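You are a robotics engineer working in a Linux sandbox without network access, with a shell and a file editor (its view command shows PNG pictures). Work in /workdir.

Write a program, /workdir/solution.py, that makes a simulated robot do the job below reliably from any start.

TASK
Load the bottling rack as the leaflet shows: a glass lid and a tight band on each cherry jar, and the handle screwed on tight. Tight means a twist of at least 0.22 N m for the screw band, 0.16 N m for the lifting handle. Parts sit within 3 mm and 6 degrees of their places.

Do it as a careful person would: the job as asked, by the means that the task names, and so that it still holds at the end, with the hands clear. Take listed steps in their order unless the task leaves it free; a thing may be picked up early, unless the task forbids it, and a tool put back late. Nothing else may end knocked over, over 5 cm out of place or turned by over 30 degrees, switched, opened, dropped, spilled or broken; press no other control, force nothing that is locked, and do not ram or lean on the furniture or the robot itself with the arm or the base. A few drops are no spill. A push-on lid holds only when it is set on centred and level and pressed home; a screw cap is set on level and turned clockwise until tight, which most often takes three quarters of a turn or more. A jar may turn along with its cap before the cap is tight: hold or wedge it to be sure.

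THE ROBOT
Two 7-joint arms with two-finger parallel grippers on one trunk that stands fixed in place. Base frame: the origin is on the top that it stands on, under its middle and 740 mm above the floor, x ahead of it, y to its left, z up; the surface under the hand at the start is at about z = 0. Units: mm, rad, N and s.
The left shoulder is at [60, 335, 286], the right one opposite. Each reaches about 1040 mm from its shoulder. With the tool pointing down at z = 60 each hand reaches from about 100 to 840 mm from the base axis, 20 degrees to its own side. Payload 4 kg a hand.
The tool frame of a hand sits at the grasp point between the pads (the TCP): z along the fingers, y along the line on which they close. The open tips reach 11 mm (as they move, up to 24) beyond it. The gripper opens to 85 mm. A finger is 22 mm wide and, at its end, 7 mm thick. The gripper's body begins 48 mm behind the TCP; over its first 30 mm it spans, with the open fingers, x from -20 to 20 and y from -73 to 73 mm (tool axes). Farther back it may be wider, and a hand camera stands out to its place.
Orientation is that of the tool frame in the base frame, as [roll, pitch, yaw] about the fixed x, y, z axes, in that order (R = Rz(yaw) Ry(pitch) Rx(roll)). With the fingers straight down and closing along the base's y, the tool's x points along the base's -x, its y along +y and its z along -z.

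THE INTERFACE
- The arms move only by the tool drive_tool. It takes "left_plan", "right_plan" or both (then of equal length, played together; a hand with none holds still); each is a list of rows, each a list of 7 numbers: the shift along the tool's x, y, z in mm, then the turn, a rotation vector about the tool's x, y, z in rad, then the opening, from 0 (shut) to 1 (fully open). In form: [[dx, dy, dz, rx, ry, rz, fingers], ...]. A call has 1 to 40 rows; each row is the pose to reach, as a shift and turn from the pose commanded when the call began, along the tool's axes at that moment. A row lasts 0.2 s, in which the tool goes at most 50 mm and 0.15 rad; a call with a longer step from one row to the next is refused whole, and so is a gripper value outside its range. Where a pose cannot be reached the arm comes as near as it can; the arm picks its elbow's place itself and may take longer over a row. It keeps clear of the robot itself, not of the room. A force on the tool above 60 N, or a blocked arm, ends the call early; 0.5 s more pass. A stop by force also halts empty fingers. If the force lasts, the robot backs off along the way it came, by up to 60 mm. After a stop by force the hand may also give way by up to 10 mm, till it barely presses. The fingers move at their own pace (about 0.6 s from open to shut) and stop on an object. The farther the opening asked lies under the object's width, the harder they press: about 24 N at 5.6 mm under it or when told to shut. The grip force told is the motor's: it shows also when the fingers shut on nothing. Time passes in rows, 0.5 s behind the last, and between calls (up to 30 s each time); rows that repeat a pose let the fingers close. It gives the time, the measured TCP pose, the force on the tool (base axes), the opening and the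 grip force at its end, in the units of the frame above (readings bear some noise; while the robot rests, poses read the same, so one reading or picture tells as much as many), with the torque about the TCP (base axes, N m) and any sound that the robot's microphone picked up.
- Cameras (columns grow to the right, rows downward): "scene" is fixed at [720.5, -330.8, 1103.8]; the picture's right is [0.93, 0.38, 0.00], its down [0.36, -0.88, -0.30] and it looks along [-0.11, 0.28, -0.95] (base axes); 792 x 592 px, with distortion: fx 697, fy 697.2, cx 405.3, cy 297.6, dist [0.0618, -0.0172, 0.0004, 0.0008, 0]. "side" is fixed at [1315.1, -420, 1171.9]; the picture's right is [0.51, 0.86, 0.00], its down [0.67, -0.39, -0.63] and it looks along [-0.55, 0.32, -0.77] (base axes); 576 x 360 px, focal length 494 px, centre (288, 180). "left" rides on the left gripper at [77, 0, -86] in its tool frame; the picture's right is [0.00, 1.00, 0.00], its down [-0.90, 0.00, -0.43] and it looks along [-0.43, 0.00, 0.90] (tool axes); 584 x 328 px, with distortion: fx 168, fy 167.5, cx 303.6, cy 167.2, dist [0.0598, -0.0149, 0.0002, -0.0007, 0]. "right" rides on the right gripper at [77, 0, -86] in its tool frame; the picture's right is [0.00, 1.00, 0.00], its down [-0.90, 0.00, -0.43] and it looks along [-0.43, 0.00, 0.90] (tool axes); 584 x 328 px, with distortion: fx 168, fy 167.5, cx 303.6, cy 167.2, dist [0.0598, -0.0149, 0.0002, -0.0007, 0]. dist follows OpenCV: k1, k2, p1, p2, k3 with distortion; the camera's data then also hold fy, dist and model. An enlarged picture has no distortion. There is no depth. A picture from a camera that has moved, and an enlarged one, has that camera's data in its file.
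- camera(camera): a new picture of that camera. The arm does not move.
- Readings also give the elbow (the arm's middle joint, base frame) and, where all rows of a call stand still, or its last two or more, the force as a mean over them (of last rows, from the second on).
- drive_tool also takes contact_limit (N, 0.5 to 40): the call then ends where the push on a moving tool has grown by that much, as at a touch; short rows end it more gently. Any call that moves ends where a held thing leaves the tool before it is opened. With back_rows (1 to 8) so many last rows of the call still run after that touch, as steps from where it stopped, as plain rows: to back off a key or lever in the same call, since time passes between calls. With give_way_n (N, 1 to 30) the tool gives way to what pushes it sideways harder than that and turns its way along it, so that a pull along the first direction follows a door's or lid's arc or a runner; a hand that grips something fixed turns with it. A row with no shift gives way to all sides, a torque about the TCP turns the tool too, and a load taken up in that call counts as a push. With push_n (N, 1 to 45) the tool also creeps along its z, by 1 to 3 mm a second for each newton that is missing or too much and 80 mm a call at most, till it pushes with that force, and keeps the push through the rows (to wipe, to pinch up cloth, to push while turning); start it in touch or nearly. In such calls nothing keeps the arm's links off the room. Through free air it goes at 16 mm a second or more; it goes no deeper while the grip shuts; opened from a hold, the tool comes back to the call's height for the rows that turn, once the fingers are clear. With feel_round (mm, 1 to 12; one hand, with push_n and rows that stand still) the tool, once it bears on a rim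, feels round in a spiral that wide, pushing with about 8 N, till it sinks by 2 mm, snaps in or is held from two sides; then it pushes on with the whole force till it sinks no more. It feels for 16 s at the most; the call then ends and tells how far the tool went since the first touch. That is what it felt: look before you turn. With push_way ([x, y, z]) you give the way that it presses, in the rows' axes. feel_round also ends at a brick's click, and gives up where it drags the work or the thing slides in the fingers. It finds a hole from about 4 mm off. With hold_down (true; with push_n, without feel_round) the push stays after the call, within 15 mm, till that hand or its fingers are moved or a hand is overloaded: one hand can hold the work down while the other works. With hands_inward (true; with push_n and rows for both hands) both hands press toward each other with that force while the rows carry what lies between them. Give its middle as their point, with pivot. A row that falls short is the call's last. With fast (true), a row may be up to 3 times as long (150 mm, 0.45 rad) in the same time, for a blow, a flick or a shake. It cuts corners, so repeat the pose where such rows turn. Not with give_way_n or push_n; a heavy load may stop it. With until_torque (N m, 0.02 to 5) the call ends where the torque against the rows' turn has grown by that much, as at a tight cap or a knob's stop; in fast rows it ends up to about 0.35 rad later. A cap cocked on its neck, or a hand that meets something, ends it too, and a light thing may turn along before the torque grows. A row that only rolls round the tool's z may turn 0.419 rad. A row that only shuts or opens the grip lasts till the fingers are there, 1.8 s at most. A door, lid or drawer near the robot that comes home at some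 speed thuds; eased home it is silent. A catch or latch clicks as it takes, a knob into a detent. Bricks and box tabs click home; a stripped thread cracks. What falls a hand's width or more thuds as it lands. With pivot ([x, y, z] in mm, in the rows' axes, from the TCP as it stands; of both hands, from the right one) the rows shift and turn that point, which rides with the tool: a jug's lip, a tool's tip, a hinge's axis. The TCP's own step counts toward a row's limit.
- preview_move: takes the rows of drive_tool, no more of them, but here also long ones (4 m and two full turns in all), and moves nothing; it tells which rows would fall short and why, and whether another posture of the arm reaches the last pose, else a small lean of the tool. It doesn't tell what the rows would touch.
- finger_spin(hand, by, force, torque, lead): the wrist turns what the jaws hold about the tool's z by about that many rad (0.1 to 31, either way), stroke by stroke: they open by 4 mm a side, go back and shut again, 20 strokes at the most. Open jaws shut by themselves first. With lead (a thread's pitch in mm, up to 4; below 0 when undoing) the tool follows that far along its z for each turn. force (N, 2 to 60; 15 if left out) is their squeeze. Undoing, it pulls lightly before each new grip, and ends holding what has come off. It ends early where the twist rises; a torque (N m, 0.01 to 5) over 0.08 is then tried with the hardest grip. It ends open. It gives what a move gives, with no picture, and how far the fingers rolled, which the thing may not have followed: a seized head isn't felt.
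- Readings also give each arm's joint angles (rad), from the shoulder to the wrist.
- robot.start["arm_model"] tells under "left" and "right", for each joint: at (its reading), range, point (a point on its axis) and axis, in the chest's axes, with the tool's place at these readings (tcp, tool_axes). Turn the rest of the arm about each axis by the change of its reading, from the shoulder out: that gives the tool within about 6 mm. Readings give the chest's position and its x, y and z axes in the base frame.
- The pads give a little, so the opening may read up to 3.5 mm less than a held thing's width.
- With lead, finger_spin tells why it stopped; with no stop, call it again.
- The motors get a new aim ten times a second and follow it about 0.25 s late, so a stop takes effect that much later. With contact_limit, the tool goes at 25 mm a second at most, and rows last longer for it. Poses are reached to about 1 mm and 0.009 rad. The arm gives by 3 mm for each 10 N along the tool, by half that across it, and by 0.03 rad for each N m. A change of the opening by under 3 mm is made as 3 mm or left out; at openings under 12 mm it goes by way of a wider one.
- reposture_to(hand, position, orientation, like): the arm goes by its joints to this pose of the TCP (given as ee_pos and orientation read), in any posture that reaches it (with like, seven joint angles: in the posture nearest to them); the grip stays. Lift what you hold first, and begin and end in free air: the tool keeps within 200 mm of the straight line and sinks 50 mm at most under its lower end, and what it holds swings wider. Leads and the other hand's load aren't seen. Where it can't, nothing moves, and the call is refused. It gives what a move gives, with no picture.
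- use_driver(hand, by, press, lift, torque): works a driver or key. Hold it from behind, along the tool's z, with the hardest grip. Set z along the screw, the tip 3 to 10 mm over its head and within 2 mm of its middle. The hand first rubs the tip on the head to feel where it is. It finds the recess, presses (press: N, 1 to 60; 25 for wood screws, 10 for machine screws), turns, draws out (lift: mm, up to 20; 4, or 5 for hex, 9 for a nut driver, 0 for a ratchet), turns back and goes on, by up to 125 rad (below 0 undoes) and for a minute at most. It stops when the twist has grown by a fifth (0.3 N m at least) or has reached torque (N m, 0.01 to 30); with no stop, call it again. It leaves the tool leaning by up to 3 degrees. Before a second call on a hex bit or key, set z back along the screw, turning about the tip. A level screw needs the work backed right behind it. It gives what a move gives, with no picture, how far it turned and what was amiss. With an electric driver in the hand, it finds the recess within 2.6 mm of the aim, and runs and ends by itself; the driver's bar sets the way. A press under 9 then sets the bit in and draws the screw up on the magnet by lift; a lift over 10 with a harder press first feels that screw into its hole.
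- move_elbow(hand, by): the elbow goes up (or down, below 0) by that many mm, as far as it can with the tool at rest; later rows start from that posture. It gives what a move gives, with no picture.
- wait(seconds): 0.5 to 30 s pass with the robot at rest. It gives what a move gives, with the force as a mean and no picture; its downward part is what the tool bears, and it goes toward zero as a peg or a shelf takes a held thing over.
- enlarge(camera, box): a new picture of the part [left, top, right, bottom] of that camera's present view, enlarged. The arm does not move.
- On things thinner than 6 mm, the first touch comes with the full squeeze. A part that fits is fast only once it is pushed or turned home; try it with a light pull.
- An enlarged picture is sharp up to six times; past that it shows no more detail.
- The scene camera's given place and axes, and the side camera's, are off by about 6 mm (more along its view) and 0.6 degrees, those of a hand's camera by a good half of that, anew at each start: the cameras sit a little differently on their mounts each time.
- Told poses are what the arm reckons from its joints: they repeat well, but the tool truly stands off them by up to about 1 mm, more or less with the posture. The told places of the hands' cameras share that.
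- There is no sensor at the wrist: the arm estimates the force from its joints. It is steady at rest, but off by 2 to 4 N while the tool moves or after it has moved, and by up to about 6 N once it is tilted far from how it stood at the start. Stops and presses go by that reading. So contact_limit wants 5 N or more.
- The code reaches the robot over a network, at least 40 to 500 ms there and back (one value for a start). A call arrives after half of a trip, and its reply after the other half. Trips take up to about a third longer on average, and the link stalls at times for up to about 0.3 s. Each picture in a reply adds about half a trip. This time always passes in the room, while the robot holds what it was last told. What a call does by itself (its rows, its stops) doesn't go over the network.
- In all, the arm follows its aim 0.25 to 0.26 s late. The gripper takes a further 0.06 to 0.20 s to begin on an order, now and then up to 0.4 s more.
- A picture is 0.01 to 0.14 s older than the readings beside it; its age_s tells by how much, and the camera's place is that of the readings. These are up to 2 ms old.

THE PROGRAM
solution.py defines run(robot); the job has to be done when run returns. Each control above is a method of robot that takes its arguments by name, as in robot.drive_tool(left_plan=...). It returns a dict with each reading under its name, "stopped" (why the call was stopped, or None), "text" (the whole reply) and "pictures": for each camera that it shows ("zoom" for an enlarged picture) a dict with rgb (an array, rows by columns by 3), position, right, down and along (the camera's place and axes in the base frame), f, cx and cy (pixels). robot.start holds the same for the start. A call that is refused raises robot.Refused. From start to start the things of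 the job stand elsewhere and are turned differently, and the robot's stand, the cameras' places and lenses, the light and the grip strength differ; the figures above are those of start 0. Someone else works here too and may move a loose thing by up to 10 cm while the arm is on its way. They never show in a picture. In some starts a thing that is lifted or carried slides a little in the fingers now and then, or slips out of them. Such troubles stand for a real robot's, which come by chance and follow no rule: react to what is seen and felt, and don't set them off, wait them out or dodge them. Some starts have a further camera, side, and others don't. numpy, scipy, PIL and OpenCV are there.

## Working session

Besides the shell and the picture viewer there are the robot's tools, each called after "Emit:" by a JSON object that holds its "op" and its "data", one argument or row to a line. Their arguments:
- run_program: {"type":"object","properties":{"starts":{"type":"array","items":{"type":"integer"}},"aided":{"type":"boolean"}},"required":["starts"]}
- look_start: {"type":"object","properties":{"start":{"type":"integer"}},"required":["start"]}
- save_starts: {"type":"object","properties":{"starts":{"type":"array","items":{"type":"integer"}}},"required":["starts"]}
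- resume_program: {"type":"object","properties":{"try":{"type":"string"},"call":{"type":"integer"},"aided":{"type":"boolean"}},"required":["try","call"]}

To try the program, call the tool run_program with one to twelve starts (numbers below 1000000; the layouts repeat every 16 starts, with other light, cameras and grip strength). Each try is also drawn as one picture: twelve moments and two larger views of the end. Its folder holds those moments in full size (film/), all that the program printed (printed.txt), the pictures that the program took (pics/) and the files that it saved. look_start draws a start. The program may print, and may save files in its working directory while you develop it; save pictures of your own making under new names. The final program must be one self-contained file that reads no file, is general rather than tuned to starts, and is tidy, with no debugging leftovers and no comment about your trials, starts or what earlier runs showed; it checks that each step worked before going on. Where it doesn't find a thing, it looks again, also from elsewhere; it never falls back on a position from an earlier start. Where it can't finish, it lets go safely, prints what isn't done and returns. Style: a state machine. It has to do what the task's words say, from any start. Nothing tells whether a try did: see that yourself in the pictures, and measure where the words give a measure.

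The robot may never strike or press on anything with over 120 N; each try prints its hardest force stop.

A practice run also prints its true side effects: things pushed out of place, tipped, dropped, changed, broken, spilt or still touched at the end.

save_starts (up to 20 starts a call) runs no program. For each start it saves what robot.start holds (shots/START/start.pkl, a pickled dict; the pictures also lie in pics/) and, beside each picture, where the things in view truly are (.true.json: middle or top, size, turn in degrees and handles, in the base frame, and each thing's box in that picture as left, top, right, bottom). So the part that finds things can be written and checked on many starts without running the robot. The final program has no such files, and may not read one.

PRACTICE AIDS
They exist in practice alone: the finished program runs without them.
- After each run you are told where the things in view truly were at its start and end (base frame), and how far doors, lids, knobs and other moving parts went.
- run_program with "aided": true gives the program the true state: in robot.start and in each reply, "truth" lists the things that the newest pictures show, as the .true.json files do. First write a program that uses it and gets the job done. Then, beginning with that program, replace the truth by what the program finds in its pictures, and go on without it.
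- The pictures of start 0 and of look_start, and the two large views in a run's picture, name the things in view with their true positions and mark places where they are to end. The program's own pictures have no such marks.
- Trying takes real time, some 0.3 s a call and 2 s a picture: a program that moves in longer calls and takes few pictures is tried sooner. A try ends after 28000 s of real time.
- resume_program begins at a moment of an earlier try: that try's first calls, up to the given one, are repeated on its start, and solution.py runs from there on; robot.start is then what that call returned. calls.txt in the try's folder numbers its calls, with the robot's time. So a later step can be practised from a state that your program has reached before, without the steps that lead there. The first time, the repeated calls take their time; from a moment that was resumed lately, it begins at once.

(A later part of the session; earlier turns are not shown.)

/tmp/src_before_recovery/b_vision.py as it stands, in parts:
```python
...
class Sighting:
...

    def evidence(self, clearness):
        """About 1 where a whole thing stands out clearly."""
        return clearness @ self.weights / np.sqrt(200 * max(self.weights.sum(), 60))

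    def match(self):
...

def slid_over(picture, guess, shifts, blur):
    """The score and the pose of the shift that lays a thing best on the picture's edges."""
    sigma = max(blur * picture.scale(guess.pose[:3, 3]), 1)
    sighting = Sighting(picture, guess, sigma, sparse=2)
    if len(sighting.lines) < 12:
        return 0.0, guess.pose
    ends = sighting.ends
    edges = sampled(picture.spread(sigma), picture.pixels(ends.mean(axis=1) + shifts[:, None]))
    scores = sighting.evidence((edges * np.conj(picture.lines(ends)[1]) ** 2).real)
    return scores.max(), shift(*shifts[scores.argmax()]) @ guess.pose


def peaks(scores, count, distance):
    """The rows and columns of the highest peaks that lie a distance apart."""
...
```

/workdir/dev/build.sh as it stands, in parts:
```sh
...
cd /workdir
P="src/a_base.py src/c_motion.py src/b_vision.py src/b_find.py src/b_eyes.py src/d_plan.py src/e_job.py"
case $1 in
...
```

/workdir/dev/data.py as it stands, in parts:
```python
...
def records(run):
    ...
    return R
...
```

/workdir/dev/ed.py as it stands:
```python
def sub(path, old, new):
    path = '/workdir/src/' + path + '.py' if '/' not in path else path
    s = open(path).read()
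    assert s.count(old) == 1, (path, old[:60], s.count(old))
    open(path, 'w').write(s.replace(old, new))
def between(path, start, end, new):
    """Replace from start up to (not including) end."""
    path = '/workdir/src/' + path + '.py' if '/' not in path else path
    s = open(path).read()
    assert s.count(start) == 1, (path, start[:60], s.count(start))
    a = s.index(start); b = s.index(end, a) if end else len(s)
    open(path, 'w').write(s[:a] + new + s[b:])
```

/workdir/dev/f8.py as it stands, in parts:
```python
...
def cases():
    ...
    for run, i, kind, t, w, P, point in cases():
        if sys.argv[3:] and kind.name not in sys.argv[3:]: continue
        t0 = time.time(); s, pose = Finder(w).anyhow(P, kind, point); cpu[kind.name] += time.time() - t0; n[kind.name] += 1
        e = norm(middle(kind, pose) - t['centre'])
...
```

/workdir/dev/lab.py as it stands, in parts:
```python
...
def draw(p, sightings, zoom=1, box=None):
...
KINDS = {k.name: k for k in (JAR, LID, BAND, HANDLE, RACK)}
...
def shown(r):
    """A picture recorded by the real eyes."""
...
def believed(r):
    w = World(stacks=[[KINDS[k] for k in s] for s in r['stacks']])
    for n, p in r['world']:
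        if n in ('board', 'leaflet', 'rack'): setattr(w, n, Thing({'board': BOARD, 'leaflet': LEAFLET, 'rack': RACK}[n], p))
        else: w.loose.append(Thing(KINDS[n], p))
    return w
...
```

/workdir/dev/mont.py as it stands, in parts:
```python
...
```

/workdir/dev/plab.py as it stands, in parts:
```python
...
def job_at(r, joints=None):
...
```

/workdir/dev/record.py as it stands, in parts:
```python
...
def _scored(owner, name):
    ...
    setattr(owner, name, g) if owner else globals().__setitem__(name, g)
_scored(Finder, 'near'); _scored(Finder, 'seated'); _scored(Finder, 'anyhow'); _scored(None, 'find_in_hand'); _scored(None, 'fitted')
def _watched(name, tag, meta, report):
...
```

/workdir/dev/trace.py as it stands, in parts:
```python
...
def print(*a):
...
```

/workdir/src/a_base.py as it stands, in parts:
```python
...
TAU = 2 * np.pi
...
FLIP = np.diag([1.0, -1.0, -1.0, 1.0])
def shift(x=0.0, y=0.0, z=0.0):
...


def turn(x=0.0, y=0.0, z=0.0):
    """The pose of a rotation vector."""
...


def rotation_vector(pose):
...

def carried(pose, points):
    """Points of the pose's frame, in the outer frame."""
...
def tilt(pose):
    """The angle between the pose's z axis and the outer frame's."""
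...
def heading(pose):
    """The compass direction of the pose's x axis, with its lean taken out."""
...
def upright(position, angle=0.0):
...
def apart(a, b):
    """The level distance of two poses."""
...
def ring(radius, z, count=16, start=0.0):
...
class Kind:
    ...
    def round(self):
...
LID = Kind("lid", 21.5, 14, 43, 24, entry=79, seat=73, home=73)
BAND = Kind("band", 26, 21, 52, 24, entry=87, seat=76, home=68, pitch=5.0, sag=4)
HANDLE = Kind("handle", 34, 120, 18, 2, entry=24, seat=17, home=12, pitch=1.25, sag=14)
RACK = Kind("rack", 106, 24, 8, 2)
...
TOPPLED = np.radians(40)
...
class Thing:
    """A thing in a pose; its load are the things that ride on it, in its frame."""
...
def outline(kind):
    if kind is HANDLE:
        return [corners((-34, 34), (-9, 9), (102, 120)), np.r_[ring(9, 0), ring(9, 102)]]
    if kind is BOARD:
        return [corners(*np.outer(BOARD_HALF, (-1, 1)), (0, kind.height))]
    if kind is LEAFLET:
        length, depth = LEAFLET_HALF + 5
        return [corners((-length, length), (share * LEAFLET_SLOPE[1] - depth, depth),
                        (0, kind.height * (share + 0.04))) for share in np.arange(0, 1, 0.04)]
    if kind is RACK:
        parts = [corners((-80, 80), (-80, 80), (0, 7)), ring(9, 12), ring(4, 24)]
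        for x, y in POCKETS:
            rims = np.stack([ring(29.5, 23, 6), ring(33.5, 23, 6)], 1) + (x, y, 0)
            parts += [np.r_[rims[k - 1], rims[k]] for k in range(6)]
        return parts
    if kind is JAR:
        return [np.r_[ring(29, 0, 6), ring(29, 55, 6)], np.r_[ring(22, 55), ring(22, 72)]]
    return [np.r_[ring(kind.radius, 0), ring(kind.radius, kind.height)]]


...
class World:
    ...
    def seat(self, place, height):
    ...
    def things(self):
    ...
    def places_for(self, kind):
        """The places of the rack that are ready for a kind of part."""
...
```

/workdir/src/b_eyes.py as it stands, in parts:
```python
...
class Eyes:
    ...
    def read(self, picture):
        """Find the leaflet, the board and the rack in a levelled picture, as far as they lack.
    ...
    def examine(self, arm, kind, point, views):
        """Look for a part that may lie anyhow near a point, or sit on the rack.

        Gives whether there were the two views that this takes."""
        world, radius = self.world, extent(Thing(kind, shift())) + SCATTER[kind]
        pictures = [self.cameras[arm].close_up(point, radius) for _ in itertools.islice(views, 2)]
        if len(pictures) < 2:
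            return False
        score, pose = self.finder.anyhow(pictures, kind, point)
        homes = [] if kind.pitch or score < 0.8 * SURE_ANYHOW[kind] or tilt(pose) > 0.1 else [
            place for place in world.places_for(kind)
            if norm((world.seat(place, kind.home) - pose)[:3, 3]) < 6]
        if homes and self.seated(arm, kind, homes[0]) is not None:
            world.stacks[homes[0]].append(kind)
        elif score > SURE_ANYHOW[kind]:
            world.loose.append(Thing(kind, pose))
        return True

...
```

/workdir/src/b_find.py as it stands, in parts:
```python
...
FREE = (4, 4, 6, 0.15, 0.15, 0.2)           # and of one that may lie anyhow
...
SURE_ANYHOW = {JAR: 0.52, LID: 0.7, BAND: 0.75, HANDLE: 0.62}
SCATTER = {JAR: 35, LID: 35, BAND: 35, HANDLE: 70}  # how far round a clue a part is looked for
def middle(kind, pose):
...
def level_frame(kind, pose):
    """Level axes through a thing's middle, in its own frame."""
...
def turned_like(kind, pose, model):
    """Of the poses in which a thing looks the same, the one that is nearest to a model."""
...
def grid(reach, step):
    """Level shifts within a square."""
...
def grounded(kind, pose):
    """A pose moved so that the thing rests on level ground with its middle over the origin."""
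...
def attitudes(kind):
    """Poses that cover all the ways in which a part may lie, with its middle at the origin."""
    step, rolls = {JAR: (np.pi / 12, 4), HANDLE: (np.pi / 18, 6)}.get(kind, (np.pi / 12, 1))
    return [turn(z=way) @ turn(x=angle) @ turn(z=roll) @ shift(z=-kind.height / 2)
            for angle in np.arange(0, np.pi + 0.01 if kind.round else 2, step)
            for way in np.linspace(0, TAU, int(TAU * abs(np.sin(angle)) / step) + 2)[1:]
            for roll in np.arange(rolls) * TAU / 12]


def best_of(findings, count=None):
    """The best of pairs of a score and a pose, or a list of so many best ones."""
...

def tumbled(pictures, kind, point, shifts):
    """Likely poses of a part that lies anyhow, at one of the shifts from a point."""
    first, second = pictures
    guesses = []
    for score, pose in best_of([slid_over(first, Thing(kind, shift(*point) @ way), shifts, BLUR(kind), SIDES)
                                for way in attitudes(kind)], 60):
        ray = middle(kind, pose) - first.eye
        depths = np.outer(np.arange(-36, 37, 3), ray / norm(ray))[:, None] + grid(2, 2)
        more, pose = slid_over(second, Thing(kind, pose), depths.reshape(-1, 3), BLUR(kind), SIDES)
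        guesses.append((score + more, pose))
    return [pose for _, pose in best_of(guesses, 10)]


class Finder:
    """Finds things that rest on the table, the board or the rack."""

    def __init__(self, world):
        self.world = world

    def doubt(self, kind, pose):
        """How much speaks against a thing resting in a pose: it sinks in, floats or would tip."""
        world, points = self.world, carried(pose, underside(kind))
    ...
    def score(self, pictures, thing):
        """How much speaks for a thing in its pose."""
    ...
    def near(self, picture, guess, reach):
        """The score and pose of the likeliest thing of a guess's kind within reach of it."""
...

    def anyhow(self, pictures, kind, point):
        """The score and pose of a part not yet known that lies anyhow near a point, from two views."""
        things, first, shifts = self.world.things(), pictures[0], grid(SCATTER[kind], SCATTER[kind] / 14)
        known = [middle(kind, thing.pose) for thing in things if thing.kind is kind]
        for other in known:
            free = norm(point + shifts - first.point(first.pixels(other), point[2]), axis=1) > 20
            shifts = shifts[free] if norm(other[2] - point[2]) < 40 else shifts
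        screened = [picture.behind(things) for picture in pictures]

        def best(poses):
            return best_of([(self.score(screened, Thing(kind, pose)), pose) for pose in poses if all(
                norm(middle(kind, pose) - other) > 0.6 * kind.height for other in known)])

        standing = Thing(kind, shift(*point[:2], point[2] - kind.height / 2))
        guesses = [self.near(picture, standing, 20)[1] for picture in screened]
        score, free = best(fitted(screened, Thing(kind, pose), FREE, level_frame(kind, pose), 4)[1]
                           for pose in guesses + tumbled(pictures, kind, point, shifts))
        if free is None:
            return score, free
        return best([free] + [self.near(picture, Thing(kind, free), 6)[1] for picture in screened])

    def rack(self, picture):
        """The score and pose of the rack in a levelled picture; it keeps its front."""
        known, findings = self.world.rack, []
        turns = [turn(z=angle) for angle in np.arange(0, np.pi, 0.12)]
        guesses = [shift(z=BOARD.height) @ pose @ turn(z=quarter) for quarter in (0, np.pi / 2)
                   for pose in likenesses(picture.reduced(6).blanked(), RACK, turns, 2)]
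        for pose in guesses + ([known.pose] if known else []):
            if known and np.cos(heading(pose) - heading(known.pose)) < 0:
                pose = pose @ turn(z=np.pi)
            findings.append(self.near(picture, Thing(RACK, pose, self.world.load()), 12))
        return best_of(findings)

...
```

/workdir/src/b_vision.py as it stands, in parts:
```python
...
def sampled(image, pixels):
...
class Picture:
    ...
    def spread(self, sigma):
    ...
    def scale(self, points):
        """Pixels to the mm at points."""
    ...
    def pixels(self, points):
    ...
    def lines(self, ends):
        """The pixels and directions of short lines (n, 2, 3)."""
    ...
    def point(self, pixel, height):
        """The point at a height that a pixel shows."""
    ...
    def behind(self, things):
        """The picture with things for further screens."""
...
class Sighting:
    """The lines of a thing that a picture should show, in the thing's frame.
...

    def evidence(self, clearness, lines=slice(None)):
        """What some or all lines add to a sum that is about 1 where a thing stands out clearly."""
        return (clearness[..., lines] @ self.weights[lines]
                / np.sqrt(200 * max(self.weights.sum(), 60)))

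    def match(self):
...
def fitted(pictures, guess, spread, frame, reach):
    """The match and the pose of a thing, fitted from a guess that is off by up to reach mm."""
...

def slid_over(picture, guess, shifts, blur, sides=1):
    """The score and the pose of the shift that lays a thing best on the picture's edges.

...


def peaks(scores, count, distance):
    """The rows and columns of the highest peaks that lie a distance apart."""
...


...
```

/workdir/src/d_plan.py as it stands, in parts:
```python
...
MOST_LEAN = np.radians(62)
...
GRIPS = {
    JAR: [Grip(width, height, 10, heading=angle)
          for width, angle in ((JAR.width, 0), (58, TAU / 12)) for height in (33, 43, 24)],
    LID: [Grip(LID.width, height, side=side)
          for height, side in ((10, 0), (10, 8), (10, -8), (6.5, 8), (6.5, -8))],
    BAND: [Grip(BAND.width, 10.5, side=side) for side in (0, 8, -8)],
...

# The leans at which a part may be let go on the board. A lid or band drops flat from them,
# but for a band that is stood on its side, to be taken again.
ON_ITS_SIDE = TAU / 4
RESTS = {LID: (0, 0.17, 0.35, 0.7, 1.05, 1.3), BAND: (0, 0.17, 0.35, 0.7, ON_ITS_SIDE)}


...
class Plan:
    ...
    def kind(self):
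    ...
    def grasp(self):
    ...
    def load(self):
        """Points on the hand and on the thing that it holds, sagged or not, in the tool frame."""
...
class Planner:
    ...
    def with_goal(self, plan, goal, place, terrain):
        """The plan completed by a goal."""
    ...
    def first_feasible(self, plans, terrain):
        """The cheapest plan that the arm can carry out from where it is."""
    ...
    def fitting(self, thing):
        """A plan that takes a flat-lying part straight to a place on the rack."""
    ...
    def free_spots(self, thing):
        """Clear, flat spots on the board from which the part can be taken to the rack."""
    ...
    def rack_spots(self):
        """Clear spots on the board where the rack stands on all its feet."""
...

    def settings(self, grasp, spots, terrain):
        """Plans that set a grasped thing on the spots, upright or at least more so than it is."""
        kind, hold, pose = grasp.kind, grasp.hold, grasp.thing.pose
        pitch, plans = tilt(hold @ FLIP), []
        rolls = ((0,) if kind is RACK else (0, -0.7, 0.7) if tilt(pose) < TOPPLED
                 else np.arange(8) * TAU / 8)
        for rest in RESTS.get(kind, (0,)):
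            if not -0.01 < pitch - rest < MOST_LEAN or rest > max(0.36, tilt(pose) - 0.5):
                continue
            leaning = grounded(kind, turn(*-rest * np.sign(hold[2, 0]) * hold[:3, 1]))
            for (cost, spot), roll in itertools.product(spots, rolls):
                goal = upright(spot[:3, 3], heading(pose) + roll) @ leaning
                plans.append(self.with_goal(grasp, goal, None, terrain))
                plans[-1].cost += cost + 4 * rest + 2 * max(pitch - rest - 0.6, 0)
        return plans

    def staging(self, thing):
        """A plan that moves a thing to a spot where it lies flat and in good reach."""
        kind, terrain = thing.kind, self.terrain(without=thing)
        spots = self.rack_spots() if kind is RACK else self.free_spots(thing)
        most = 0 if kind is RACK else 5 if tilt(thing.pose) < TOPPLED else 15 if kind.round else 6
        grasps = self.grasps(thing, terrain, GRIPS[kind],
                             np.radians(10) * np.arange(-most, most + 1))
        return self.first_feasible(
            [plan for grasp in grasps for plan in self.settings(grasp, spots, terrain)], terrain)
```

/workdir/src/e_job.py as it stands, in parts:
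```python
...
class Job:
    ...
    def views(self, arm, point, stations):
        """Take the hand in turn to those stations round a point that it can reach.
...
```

```bash
cd /workdir; cat > /tmp/t2.py <<'EOF'
exec(open('/workdir/dev/lab.py').read())
R = records('020_start37')
g = R[150]['guess']; P = [shown(R[i]) for i in (161, 162)]
m, pose = fitted(P, Thing(BAND, g), FREE, level_frame(BAND, g), 4)
print(m, middle(BAND, pose), pose[:3, 2])
c = R[161]['centre']
for sides in (1, 6):
    L = best_of([slid_over(P[0], Thing(BAND, shift(*c) @ a), grid(35, 2.5), 1.8, sides) for a in attitudes(BAND)], 6)
    for s, q in L: print(sides, '%.2f' % s, middle(BAND, q), q[:3, 2], np.degrees(tilt(inv(pose) @ q)).round(), '%.2f' % slid_over(P[1], Thing(BAND, q), grid(3, 1), 1.8, sides)[0])
    print('true', [slid_over(p, Thing(BAND, pose), grid(3, 1), 1.8, sides)[0] for p in P])
SIDES = 6; BLUR = lambda k: 1.8
w = believed(R[161]); S = [p.behind(w.things()) for p in P]
for q in tumbled(P, BAND, c, grid(35, 2.5)):
    m, f = fitted(S, Thing(BAND, q), FREE, level_frame(BAND, q), 4)
    print(middle(BAND, q), q[:3, 2], '->', '%.2f' % m, middle(BAND, f), f[:3, 2], Finder(w).score(S, Thing(BAND, f)))
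print([middle(BAND, t.pose) for t in w.things() if t.kind is BAND])
EOF
OMP_NUM_THREADS=1 python3 /tmp/t2.py
```

```text
0.5696004206957535 [551.41 -25.5   36.51] [-0.19  0.98 -0.01]
1 0.84 [548.53 -23.69  35.59] [-0.5  -0.06  0.87] 88.0 0.50
1 0.81 [548.53 -21.19  35.59] [-0.41 -0.28  0.87] 102.0 0.34
1 0.81 [556.03 -21.19  35.59] [ 0.7  -0.07  0.71] 102.0 0.35
1 0.79 [556.03 -21.19  35.59] [ 0.11  0.23 -0.97] 78.0 0.42
1 0.79 [553.53 -23.69  35.59] [0.68 0.19 0.71] 87.0 0.49
1 0.78 [551.03 -23.69  35.59] [-0.2  -0.16  0.97] 97.0 0.42
true [np.float64(0.7598196952810014), np.float64(0.7674922019633234)]
6 0.79 [548.53 -23.69  35.59] [-0.5  -0.06  0.87] 88.0 0.44
6 0.78 [548.53 -21.19  35.59] [-0.41 -0.28  0.87] 102.0 0.27
6 0.77 [556.03 -21.19  35.59] [ 0.7  -0.07  0.71] 102.0 0.29
6 0.77 [553.53 -23.69  35.59] [0.68 0.19 0.71] 87.0 0.41
6 0.76 [551.03 -23.69  35.59] [-0.68  0.19 -0.71] 71.0 0.34
6 0.76 [551.03 -23.69  35.59] [-0.2  -0.16  0.97] 97.0 0.36
true [np.float64(0.6784526998751822), np.float64(0.7583411514691117)]
[549.83 -17.85  10.54] [-0.12  0.49 -0.87] -> 0.24 [549.79 -17.53  15.19] [-0.16  0.58 -0.8 ] -0.04342619496366562
[552.56 -26.97  41.09] [-0.5  -0.06  0.87] -> 0.20 [550.89 -26.18  38.86] [-0.45 -0.04  0.89] -0.0575489655039671
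[551.97 -25.23  43.85] [-0.63 -0.32  0.71] -> 0.18 [550.32 -24.96  39.62] [-0.62 -0.28  0.73] 0.18926586733748968
[550.58 -15.07  18.94] [-0.13  0.7  -0.71] -> 0.27 [549.86 -16.95  17.09] [-0.21  0.63 -0.75] 0.3651249121655195
[553.42 -26.98  41.13] [0.68 0.19 0.71] -> 0.19 [553.33 -26.56  38.56] [0.67 0.23 0.71] 0.23540334645477085
[551.57 -25.22  43.81] [-0.41 -0.28  0.87] -> 0.19 [551.8  -25.2   41.74] [-0.41 -0.29  0.86] -0.08844349770587134
[551.55 -26.33  38.34] [-0.7  -0.07  0.71] -> 0.18 [550.6  -25.93  35.41] [-0.67  0.    0.74] 0.1802554952570266
[545.18 -18.54  13.5 ] [-0.37  0.6  -0.71] -> 0.23 [545.46 -17.41  17.13] [-0.39  0.6  -0.7 ] 0.322662708440732
[557.67 -28.29  46.72] [0.84 0.19 0.5 ] -> 0.19 [557.87 -28.5   47.02] [0.86 0.23 0.45] 0.20608029139190853
[550.01 -24.33  38.35] [0.33 0.37 0.87] -> 0.21 [550.75 -25.69  37.58] [0.17 0.44 0.88] 0.060920627450675446
[array([342.94,  -9.16,  89.47]), array([361.84, -93.06,  89.91]), array([426.83,   9.74,  89.82])]
```

```bash
cd /workdir; python3 - <<'EOF'
exec(open('/workdir/dev/ed.py').read())
between('b_find', 'def tumbled(', 'class Finder', '''def tumbled(first, second, kind, point, shifts):
    """Likely poses of a part that lies anyhow, at one of the shifts from a point."""
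    blur, guesses = max(SCATTER[kind] / 28, 1.8), []
    for score, pose in best_of([slid_over(first, Thing(kind, shift(*point) @ way), shifts, blur, SIDES)
                                for way in attitudes(kind)], 60):
        ray = middle(kind, pose) - first.eye
        depths = np.outer(np.arange(-36, 37, 3), ray / norm(ray))[:, None] + grid(2, 2)
        more, pose = slid_over(second, Thing(kind, pose), depths.reshape(-1, 3), blur, SIDES)
        guesses.append((score + more, pose))
    return [pose for _, pose in best_of(guesses, 7)]


''')
between('b_find', '''        things, first, shifts = self.world.things()''', '''        if free is None:''', '''        things, guesses = self.world.things(), []
        known = [middle(kind, thing.pose) for thing in things if thing.kind is kind]
        screened = [picture.behind(things) for picture in pictures]
        standing = Thing(kind, shift(*point[:2], point[2] - kind.height / 2))
        for first, second in itertools.permutations(pictures):
            shifts = grid(SCATTER[kind], SCATTER[kind] / 14)
            for other in (other for other in known if abs(other[2] - point[2]) < 40):
                taken = first.point(first.pixels(other), point[2])
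                shifts = shifts[norm(point + shifts - taken, axis=1) > 20]
            guesses += tumbled(first, second, kind, point, shifts)
            guesses.append(self.near(first.behind(things), standing, 20)[1])

        def best(poses):
            return best_of([(self.score(screened, Thing(kind, pose)), pose) for pose in poses if all(
                norm(middle(kind, pose) - other) > 0.6 * kind.height for other in known)])

        score, free = best(fitted(screened, Thing(kind, pose), FREE, level_frame(kind, pose), 4)[1]
                           for pose in guesses)
''')
sub('b_find', '.get(kind, (np.pi / 12, 1))', '.get(kind, (np.pi / 18, 1))')
EOF
sed -i 's/; b = float(sys.argv\[2\]); BLUR = .*$//; s/sys.argv\[3:\]/sys.argv[2:]/g' dev/f8.py
export OMP_NUM_THREADS=1; (timeout 570 python3 dev/f8.py 1 band handle lid > /tmp/a.txt 2>&1 &  timeout 570 python3 dev/f8.py 6 band handle lid > /tmp/b.txt 2>&1; wait); cat /tmp/a.txt /tmp/b.txt
```

```text
1 18_29 131 band score 0.53 err 50 tilt 159/58
1 18_4 59 lid score 0.83 err 9 tilt 15/0
1 20_34 165 handle score 0.59 err 15 tilt 98/83
1 20_35 114 lid score 0.72 err 0 tilt 0/0
1 {'lid': 19, 'band': 15, 'handle': 5} {'lid': 5.0, 'band': 5.7, 'handle': 28.3}
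6 18_29 131 band score 0.46 err 52 tilt 165/58
6 18_4 59 lid score 0.83 err 9 tilt 15/0
6 20_34 165 handle score 0.59 err 15 tilt 98/83
6 20_35 114 lid score 0.72 err 0 tilt 0/0
6 {'lid': 19, 'band': 15, 'handle': 5} {'lid': 5.2, 'band': 5.8, 'handle': 27.6}
```

```bash
cd /workdir; python3 - <<'EOF'
exec(open('/workdir/dev/ed.py').read())
s = open('/workdir/dev/src_v1/b_vision.py').read() if False else None
between('b_vision', '''def slid_over(picture, guess, shifts, blur, sides=1):''', '''def peaks(''', '''def slid_over(picture, guess, shifts, blur):
    """The score and the pose of the shift that lays a thing best on the picture's edges."""
    sigma = max(blur * picture.scale(guess.pose[:3, 3]), 1)
    sighting = Sighting(picture, guess, sigma, sparse=2)
    if len(sighting.lines) < 12:
        return 0.0, guess.pose
    ends = sighting.ends
    edges = sampled(picture.spread(sigma), picture.pixels(ends.mean(axis=1) + shifts[:, None]))
    scores = sighting.evidence((edges * np.conj(picture.lines(ends)[1]) ** 2).real)
    return scores.max(), shift(*shifts[scores.argmax()]) @ guess.pose


''')
sub('b_vision', '''    def evidence(self, clearness, lines=slice(None)):
        """What some or all lines add to a sum that is about 1 where a thing stands out clearly."""
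        return (clearness[..., lines] @ self.weights[lines]
                / np.sqrt(200 * max(self.weights.sum(), 60)))
''', '''    def evidence(self, clearness):
        """About 1 where a whole thing stands out clearly."""
        return clearness @ self.weights / np.sqrt(200 * max(self.weights.sum(), 60))
''')
sub('b_find', 'shifts, blur, SIDES)', 'shifts, blur)')
sub('b_find', '3), blur, SIDES)', '3), blur)')
EOF
cat > /tmp/t2.py <<'EOF'
exec(open('/workdir/dev/f8.py').read().split("if __name__")[0])
ims = []
for run, i, kind, t, w, P, point in cases():
    if (run, i) in (('020_start34', 165), ('018_start4', 59)):
        F = Finder(w); s, pose = F.anyhow(P, kind, point); print(point, t['centre'], middle(kind, pose), pose[:3, 2], pose[:3, 0], s)
        S = [p.behind(w.things()) for p in P]
        for p in S: ims.append(draw(p, [Sighting(p, Thing(kind, pose))], 2, 320))
        if kind is HANDLE:
            c = np.array(t['centre'])
            G = [shift(*c) @ turn(z=np.pi + a) @ turn(y=np.radians(83)) @ turn(z=r) @ shift(z=-60) for a in (-.1, -.05, 0, .05) for r in np.arange(-.6, .7, .15)]
            m, f = best_of([fitted(S, Thing(kind, g), FREE, level_frame(kind, g), 4) for g in G]); print(m, F.score(S, Thing(kind, f)), middle(kind, f), f[:3, 2], f[:3, 0])
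cv2.imwrite('/tmp/m.png', np.hstack(ims))
EOF
OMP_NUM_THREADS=1 python3 /tmp/t2.py
```

```text
[390.16 -75.26  78.51] [387.0, -87.0, 90.0] [385.66 -89.12  81.77] [0.24 0.09 0.97] [ 0.95  0.16 -0.26] 0.8341782150083965
[429.41 -44.7   55.  ] [366.0, -42.0, 38.0] [372.79 -39.2   51.09] [-0.99  0.   -0.15] [-0.15 -0.    0.99] 0.5932557439990169
0.6141817628857491 1.0305696290245931 [365.62 -41.9   38.07] [-0.99  0.07  0.12] [-0.12  0.03 -0.99]
```

View /tmp/m.png

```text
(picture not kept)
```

```bash
cd /workdir; python3 - <<'EOF'
exec(open('/workdir/dev/ed.py').read())
between('b_find', 'def tumbled(', 'class Finder', '''def tumbled(first, second, kind, point, shifts, blur):
    """Likely poses of a part that lies anyhow, at one of the shifts from a point."""
    guesses = []
    for score, pose in best_of([slid_over(first, Thing(kind, shift(*point) @ way), shifts, blur)
                                for way in attitudes(kind)], 60):
        ray = middle(kind, pose) - first.eye
        depths = np.outer(np.arange(-36, 37, 3), ray / norm(ray))[:, None] + grid(2, 2)
        more, pose = slid_over(second, Thing(kind, pose), depths.reshape(-1, 3), blur)
        guesses.append((score + more, pose))
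    return [pose for _, pose in best_of(guesses, 7)]


''')
between('b_find', '''    def anyhow(self, pictures, kind, point):''', '''    def rack(self, picture):''', '''    def anyhow(self, pictures, kind, point, reach):
        """The score and pose of a part not yet known that lies anyhow near a point in two views."""
        world, things = self.world, self.world.things()
        known = [middle(kind, thing.pose) for thing in things if thing.kind is kind]
        screened = [picture.behind(things) for picture in pictures]
        standing = Thing(kind, shift(*point[:2], point[2] - kind.height / 2))
        guesses = [self.near(picture, standing, 20)[1] for picture in screened]
        guesses += [world.seat(place, kind.home) for place in world.places_for(kind)
                    if apart(world.seat(place, 0), standing.pose) < 2 * reach]
        for first, second in itertools.permutations(pictures):
            shifts = grid(reach, max(reach / 20, 2.5))
            for other in (other for other in known if abs(other[2] - point[2]) < 40):
                taken = first.point(first.pixels(other), point[2])
                shifts = shifts[norm(point + shifts - taken, axis=1) > 20]
            if len(shifts):
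                guesses += tumbled(first, second, kind, point, shifts, max(reach / 28, 1.8))

        def best(poses):
            return best_of([(self.score(screened, Thing(kind, pose)), pose) for pose in poses if all(
                norm(middle(kind, pose) - other) > 0.6 * kind.height for other in known)])

        score, free = best(fitted(screened, Thing(kind, pose), FREE, level_frame(kind, pose), 4)[1]
                           for pose in guesses)
        if free is None:
            return score, free
        return best([free] + [self.near(picture, Thing(kind, free), 6)[1] for picture in screened])

    def fallen(self, pictures, kind, point):
        """The score and pose of a lost part near a clue; a doubtful find is looked at again."""
        score, pose = self.anyhow(pictures, kind, point, SCATTER[kind])
        if 0.65 < score / SURE_ANYHOW[kind] < 1.4:
            return best_of([(score, pose), self.anyhow(pictures, kind, middle(kind, pose), 20)])
        return score, pose

''')
sub('b_eyes', 'self.finder.anyhow(pictures, kind, point)', 'self.finder.fallen(pictures, kind, point)')
sub('/workdir/dev/record.py', "_scored(Finder, 'anyhow')", "_scored(Finder, 'fallen')")
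sub('/workdir/dev/f8.py', "Finder(w).anyhow(P, kind, point)", "Finder(w).fallen(P, kind, point)")
EOF
export OMP_NUM_THREADS=1; (timeout 570 python3 dev/f8.py 1 band handle lid > /tmp/a.txt 2>&1 &  timeout 570 python3 dev/f8.py 1 jar > /tmp/b.txt 2>&1; wait); cat /tmp/a.txt /tmp/b.txt
```

```text
1 18_29 131 band score 0.53 err 50 tilt 159/58
1 20_34 165 handle score 0.59 err 5 tilt 107/83
1 20_35 114 lid score 0.75 err 0 tilt 0/0
1 {'lid': 19, 'band': 15, 'handle': 5} {'lid': 6.3, 'band': 5.9, 'handle': 52.1}
1 {'jar': 19} {'jar': 16.2}
```

```bash
cd /workdir; cat > /tmp/t2.py <<'EOF'
exec(open('/workdir/dev/f8.py').read().split("if __name__")[0])
for run, i, kind, t, w, P, point in cases():
    if (run, i) == ('020_start34', 165):
        F = Finder(w); S = [p.behind(w.things()) for p in P]; c = np.array(t['centre'])
        G = [shift(*c) @ turn(z=np.pi + a) @ turn(y=np.radians(83)) @ turn(z=r) @ shift(z=-60) for a in (-.1, -.05, 0, .05) for r in np.arange(-.6, .7, .15)]
        m, f = best_of([fitted(S, Thing(kind, g), FREE, level_frame(kind, g), 4) for g in G])
        def off(q): return np.degrees(norm(rotation_vector(inv(f) @ turned_like(kind, q, f)))).round()
        print('eyes', [p.eye for p in P], [slid_over(p, Thing(kind, f), grid(2, 1), 1.8)[0] for p in P])
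        for first, second in (P, P[::-1]):
            L = best_of([slid_over(first, Thing(kind, shift(*c + (3, 2, 6)) @ way), grid(20, 2.5), 1.8) for way in attitudes(kind)], 2000)
            print([(k, round(s, 2), off(q)) for k, (s, q) in enumerate(L) if off(q) < 16][:5], [(round(s, 2), off(q)) for s, q in L[:5]], L[60][0])
            for q in tumbled(first, second, kind, c + (3, 2, 6), grid(20, 2.5), 1.8):
                m, g = fitted(S, Thing(kind, q), FREE, level_frame(kind, q), 4); print('  ', off(q), (middle(kind, q) - c).round(), '->', off(g), '%.2f' % F.score(S, Thing(kind, g)))
EOF
OMP_NUM_THREADS=1 python3 /tmp/t2.py | sed 's/np.float64//g'
```

```text
eyes [array([495.04, -78.56, 345.5 ]), array([419.17,  27.11, 345.72])] [(0.8726077329460773), (0.8107210525366617)]
[(3, (0.72), (13.0)), (4, (0.72), (5.0)), (7, (0.69), (10.0)), (8, (0.68), (8.0)), (24, (0.62), (7.0))] [((0.84), (27.0)), ((0.78), (179.0)), ((0.75), (39.0)), ((0.72), (13.0)), ((0.72), (5.0))] 0.569368984243542
   179.0 [-1.  1.  9.] -> 178.0 0.56
   27.0 [  7.   1. -16.] -> 22.0 0.54
   176.0 [ 1.  2. 11.] -> 176.0 0.42
   174.0 [  1.  -5. -28.] -> 175.0 0.42
   13.0 [ 1. -0.  3.] -> 0.0 1.03
   178.0 [ 3. -2. 17.] -> 179.0 0.53
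   174.0 [ 2.  1. -2.] -> 173.0 0.46
[(26, (0.68), (13.0)), (27, (0.67), (7.0)), (82, (0.58), (8.0)), (83, (0.58), (5.0)), (149, (0.52), (10.0))] [((0.82), (171.0)), ((0.81), (176.0)), ((0.8), (175.0)), ((0.79), (172.0)), ((0.79), (41.0))] 0.6067889191660376
   27.0 [  3.  -2. -14.] -> 22.0 0.56
   179.0 [-3.  1.  0.] -> 178.0 0.53
   176.0 [-1.  3. 15.] -> 176.0 0.45
   29.0 [9. 3. 0.] -> 30.0 0.43
   177.0 [ 2.  4. 18.] -> 179.0 0.47
   171.0 [ -2.  -7. -26.] -> 171.0 0.45
   175.0 [ 4.  1. 12.] -> 176.0 0.42
```

```bash
cd /workdir; sed -i 's/best_of(guesses, 7)\]/best_of(guesses, 14)]/' src/b_find.py; export OMP_NUM_THREADS=1
cat > /tmp/t3.py <<'EOF'
exec(open('/workdir/dev/plab.py').read())
exec(open('/workdir/dev/f8.py').read().split("if __name__")[0].replace("exec(open('/workdir/dev/lab.py').read())", ''))
for run, i, kind, t, w, P, point in cases():
    if kind is not HANDLE and t['tilt'] < 25 and t['centre'][2] < 50: continue
    if kind.name not in sys.argv[1:]: continue
    s, pose = Finder(w).fallen(P, kind, point)
    job = job_at(records(run)[i], joints={'x': 0}); job.world.__dict__.update(w.__dict__); thing = Thing(kind, pose); job.world.loose.append(thing)
    t0 = time.time(); plan = job.planner.fitting(thing) or job.planner.staging(thing)
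    print(f"{run[1:3]}_{run[9:]} {i} {kind.name} {s:.2f} err {norm(middle(kind, pose) - t['centre']):.0f} tilt {np.degrees(tilt(pose)):.0f}/{t['tilt']:.0f} at {carried(inv(w.rack.pose), middle(kind, pose)).round()} st {[len(x) for x in w.stacks]}", 'NONE' if not plan else f"{plan.arm.side[0]} {plan.place} pitch {np.degrees(tilt(plan.hold @ FLIP)):.0f} tool {np.degrees(tilt(plan.grasp @ FLIP)):.0f}>{np.degrees(tilt(plan.release @ FLIP)):.0f} rest {np.degrees(tilt(plan.goal)):.0f} c {plan.cost:.0f}", f'{time.time() - t0:.0f}s', flush=True)
EOF
(timeout 575 python3 /tmp/t3.py handle band > /tmp/a.txt 2>&1 &  timeout 575 python3 /tmp/t3.py jar lid > /tmp/b.txt 2>&1; wait); cat /tmp/a.txt /tmp/b.txt | sed 's/\. / /g; s/  */ /g'
```

```text
Traceback (most recent call last):
 File "/tmp/t3.py", line 7, in <module>
 job = job_at(records(run)[i], joints={'x': 0}); job.world.__dict__.update(w.__dict__); thing = Thing(kind, pose); job.world.loose.append(thing)
 File "<string>", line 9, in job_at
 File "<string>", line 89, in believed
KeyError: 'junk'
Traceback (most recent call last):
 File "/tmp/t3.py", line 7, in <module>
 job = job_at(records(run)[i], joints={'x': 0}); job.world.__dict__.update(w.__dict__); thing = Thing(kind, pose); job.world.loose.append(thing)
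 File "<string>", line 9, in job_at
 File "<string>", line 89, in believed
KeyError: 'junk'
```

```bash
cd /workdir; export OMP_NUM_THREADS=1; sed -i "s/        else: w.loose.append(Thing(KINDS\[n\], p))/        elif n in KINDS: w.loose.append(Thing(KINDS[n], p))/" dev/lab.py
sed -i 's/^    t0 = time.time(); plan/    CASES.append((run, i, kind.name, pose)); pickle.dump(CASES, open("\/tmp\/cases_%s.pkl" % sys.argv[1], "wb"))\n    t0 = time.time(); plan/; s/^for run, i, kind, t, w, P, point in cases/CASES = []\n&/' /tmp/t3.py
(timeout 575 python3 /tmp/t3.py handle band > /tmp/a.txt 2>&1 &  timeout 575 python3 /tmp/t3.py jar lid > /tmp/b.txt 2>&1; wait); cat /tmp/a.txt /tmp/b.txt | sed 's/\. / /g; s/  */ /g'
```

```text
18_16 104 band 1.79 err 1 tilt 180/180 at [219 -65 12.] st [1, 1, 2, 1, 0] r None pitch 130 tool 50>40 rest 90 c 19 1s
18_16 176 handle 1.00 err 0 tilt 0/0 at [88 69 60.] st [1, 1, 2, 1, 0] l 4 pitch 0 tool 0>0 rest 0 c 2 0s
18_22 100 band 1.74 err 1 tilt 180/180 at [110 24 12.] st [1, 1, 2, 1, 0] r None pitch 150 tool 30>60 rest 90 c 22 1s
18_22 119 band 1.18 err 1 tilt 178/180 at [-2 -0 17.] st [1, 1, 2, 1, 0] NONE 1s
18_22 138 band 1.24 err 2 tilt 180/180 at [-7 -4 41.] st [1, 1, 2, 1, 0] NONE 1s
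18_22 172 handle 0.92 err 1 tilt 1/0 at [150 116 61.] st [1, 1, 2, 1, 0] l 4 pitch 0 tool 1>0 rest 0 c 2 0s
18_29 131 band 0.55 err 50 tilt 159/58 at [-45 -40 49.] st [2, 1, 1, 1, 0] NONE 1s
18_29 167 band 1.49 err 1 tilt 172/171 at [-99 -9 16.] st [2, 1, 1, 1, 0] r None pitch 140 tool 46>50 rest 90 c 28 1s
18_29 182 handle 1.28 err 1 tilt 62/61 at [ -1 -50 36.] st [2, 1, 1, 1, 0] NONE 0s
20_34 165 handle 0.63 err 11 tilt 90/83 at [-53 1 26.] st [3, 3, 3, 3, 0] NONE 0s
20_35 177 handle 1.06 err 1 tilt 0/0 at [153 -72 57.] st [3, 3, 3, 3, 0] l 4 pitch 0 tool 0>0 rest 0 c 2 0s
20_37 144 band 1.24 err 1 tilt 179/180 at [ -44 -171 10.] st [3, 3, 2, 3, 0] r None pitch 120 tool 59>30 rest 90 c 20 1s
20_37 161 band 0.93 err 1 tilt 90/90 at [ -18 -157 24.] st [3, 3, 2, 3, 0] r None pitch 80 tool 14>40 rest 40 c 11 1s
18_18 26 jar 0.85 err 1 tilt 66/65 at [-100 53 37.] st [0, 0, 0, 0, 0] r None pitch 20 tool 49>20 rest 0 c 6 1s
18_18 70 jar 0.74 err 1 tilt 66/66 at [-30 -51 44.] st [1, 0, 0, 0, 0] r None pitch 10 tool 56>10 rest 0 c 8 1s
18_21 41 jar 0.78 err 0 tilt 71/72 at [-137 -30 26.] st [0, 0, 0, 0, 0] l None pitch 40 tool 35>40 rest 0 c 10 1s
18_21 56 jar 0.83 err 1 tilt 65/64 at [29 37 45.] st [0, 0, 0, 0, 0] r None pitch 20 tool 45>20 rest 0 c 8 1s
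18_23 26 jar 1.10 err 1 tilt 13/14 at [-2 93 40.] st [0, 0, 0, 0, 0] r None pitch 0 tool 13>0 rest 0 c 4 1s
18_23 54 jar 0.97 err 0 tilt 63/63 at [-29 35 45.] st [0, 0, 0, 1, 0] l None pitch 40 tool 23>40 rest 0 c 9 1s
18_24 62 jar 0.79 err 1 tilt 65/65 at [56 50 45.] st [0, 0, 0, 0, 0] r None pitch 60 tool 5>60 rest 0 c 14 1s
18_29 97 lid 1.29 err 1 tilt 41/40 at [ 6 -26 21.] st [2, 1, 1, 1, 0] NONE 2s
18_4 59 lid 1.14 err 2 tilt 2/0 at [43 43 79.] st [1, 1, 1, 2, 0] NONE 2s
18_4 75 lid 1.17 err 2 tilt 180/180 at [-116 42 7.] st [1, 1, 1, 2, 0] r None pitch 130 tool 50>56 rest 74 c 23 1s
20_32 24 jar 0.98 err 2 tilt 0/0 at [ 2 59 59.] st [0, 0, 0, 0, 0] r 2 pitch 0 tool 0>0 rest 0 c 2 0s
20_34 24 jar 1.20 err 1 tilt 2/2 at [-17 -1 60.] st [0, 0, 0, 0, 0] r 0 pitch 0 tool 2>0 rest 0 c 2 0s
20_35 67 jar 0.79 err 0 tilt 63/63 at [-47 55 45.] st [1, 0, 1, 1, 0] l None pitch 40 tool 24>40 rest 0 c 10 1s
20_35 71 lid 1.27 err 2 tilt 37/37 at [201 -63 3.] st [1, 0, 1, 1, 0] l None pitch 20 tool 17>20 rest 0 c 9 1s
20_41 35 jar 0.91 err 1 tilt 29/30 at [ 51 -48 51.] st [1, 0, 0, 0, 0] r None pitch 0 tool 29>0 rest 0 c 5 1s
20_43 73 lid 0.94 err 1 tilt 19/19 at [38 43 82.] st [1, 1, 1, 1, 0] NONE 2s
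20_46 37 jar 1.08 err 1 tilt 34/34 at [ 44 -50 52.] st [0, 0, 0, 0, 0] l None pitch 30 tool 4>30 rest 0 c 6 1s
20_47 84 jar 1.14 err 2 tilt 0/0 at [ 44 -62 60.] st [0, 0, 0, 0, 0] r 1 pitch 0 tool 0>0 rest 0 c 2 0s
```

```bash
cd /workdir; python3 - <<'EOF'
exec(open('/workdir/dev/ed.py').read())
sub('a_base', 'np.r_[ring(22, 55), ring(22, 72)]', 'np.r_[ring(20, 55), ring(20, 72)]')
sub('d_plan', '''# The leans at which a part may be let go on the board. A lid or band drops flat from them,
# but for a band that is stood on its side, to be taken again.
ON_ITS_SIDE = TAU / 4
RESTS = {LID: (0, 0.17, 0.35, 0.7, 1.05, 1.3), BAND: (0, 0.17, 0.35, 0.7, ON_ITS_SIDE)}
''', '''# The leans at which a part may be let go on the board. A lid or band drops flat from the small
# ones; on its side or upside down it waits to be taken again.
ON_ITS_SIDE, UPSIDE_DOWN = TAU / 4, TAU / 2
RESTS = {LID: (0, 0.17, 0.35, 0.7, 1.05, 1.3, UPSIDE_DOWN),
         BAND: (0, 0.17, 0.35, 0.7, ON_ITS_SIDE, UPSIDE_DOWN)}
''')
between('d_plan', '''    def settings(self, grasp, spots, terrain):''', None, '''    def settings(self, grasp, spots, terrain):
        """Plans that set a grasped thing on the spots; those that right it most are the cheapest."""
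        kind, hold, pose = grasp.kind, grasp.hold, grasp.thing.pose
        pitch, plans = tilt(hold @ FLIP), []
        rolls = ((0,) if kind is RACK else (0, -0.7, 0.7) if tilt(pose) < TOPPLED
                 else np.arange(8) * TAU / 8)
        for rest in RESTS.get(kind, (0,)):
            gains = rest < max(0.36, tilt(pose) - 0.5)
            if not (-0.01 < pitch - rest < MOST_LEAN if gains else abs(pitch - rest) < 0.6):
                continue
            leaning = grounded(kind, turn(*-rest * np.sign(hold[2, 0] + 1e-6) * hold[:3, 1]))
            for (cost, spot), roll in itertools.product(spots, rolls):
                goal = upright(spot[:3, 3], heading(pose) + roll) @ leaning
                plans.append(self.with_goal(grasp, goal, None, terrain))
                plans[-1].cost += cost + 4 * rest + 2 * max(pitch - rest - 0.6, 0) + 20 * (not gains)
        return plans

    def staging(self, thing):
        """A plan that moves a thing to a spot where it lies flat and in good reach."""
        kind, terrain = thing.kind, self.terrain(without=thing)
        spots = self.rack_spots() if kind is RACK else self.free_spots(thing)
        most = 0 if kind is RACK else 5 if tilt(thing.pose) < TOPPLED else 18 if kind.round else 6
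        grasps = self.grasps(thing, terrain, GRIPS[kind],
                             np.radians(10) * np.arange(-most, most + 1))
        return self.first_feasible(
            [plan for grasp in grasps for plan in self.settings(grasp, spots, terrain)], terrain)
''')
EOF
cat > dev/f9.py <<'EOF'
"""Plans for the recorded fallen poses."""
exec(open('/workdir/dev/plab.py').read())
C = pickle.load(open('/workdir/dev/cases.pkl', 'rb'))
for run, i, name, pose in C:
    if sys.argv[1:] and f'{run[1:3]}_{run[9:]}_{i}' not in sys.argv[1:]: continue
    kind = KINDS[name]; job = job_at(records(run)[i], joints={'x': 0}); w = job.world; P = job.planner; thing = Thing(kind, pose); w.loose.append(thing)
    G = []; g0 = P.grasps
    def grasps(*a): G[:] = g0(*a); return G
    P.grasps = grasps
    t0 = time.time(); plan = P.fitting(thing) or P.staging(thing)
    print(f"{run[1:3]}_{run[9:]}_{i} {kind.name} tilt {np.degrees(tilt(pose)):.0f} at {carried(inv(w.rack.pose), middle(kind, pose)).round()} grasps {len(G)}", 'NONE' if not plan else f"{plan.arm.side[0]} {plan.place} pitch {np.degrees(tilt(plan.hold @ FLIP)):.0f} tool {np.degrees(tilt(plan.grasp @ FLIP)):.0f}>{np.degrees(tilt(plan.release @ FLIP)):.0f} rest {np.degrees(tilt(plan.goal)):.0f} c {plan.cost:.0f}", f'{time.time() - t0:.0f}s', flush=True)
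    if not plan and G:
        T = P.terrain(thing); spots = P.free_spots(thing); S = [p for g in G for p in P.settings(g, spots, T) if p.cost < np.inf]
        print('   spots', len(spots), 'settings', len(S), [(g.arm.side[0], round(np.degrees(tilt(g.hold @ FLIP))), g.width) for g in G[:8]])
EOF
python3 -c "
import pickle
pickle.dump(pickle.load(open('/tmp/cases_handle.pkl','rb'))+pickle.load(open('/tmp/cases_jar.pkl','rb')), open('/workdir/dev/cases.pkl','wb'))"
OMP_NUM_THREADS=1 python3 dev/f9.py 18_22_119 18_22_138 18_29_182 20_34_165 18_29_97 20_43_73 18_4_59 18_16_104 18_29_167 18_4_75 | sed 's/\. / /g; s/  */ /g'
```

```text
18_16_104 band tilt 180 at [219 -65 12.] grasps 24 r None pitch 130 tool 50>40 rest 90 c 19 1s
18_22_119 band tilt 178 at [-2 -0 17.] grasps 0 NONE 1s
18_22_138 band tilt 180 at [-7 -4 41.] grasps 0 NONE 1s
18_29_167 band tilt 172 at [-99 -9 16.] grasps 18 r None pitch 140 tool 46>50 rest 90 c 28 2s
18_29_182 handle tilt 62 at [ -1 -50 36.] grasps 0 NONE 0s
20_34_165 handle tilt 90 at [-53 1 26.] grasps 0 NONE 0s
18_29_97 lid tilt 41 at [ 6 -26 21.] grasps 0 NONE 2s
18_4_59 lid tilt 2 at [43 43 79.] grasps 20 l 2 pitch 0 tool 2>0 rest 0 c 7 0s
18_4_75 lid tilt 180 at [-116 42 7.] grasps 24 r None pitch 130 tool 50>56 rest 74 c 23 3s
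20_43_73 lid tilt 19 at [38 43 82.] grasps 22 l None pitch 10 tool 9>10 rest 0 c 10 3s
```

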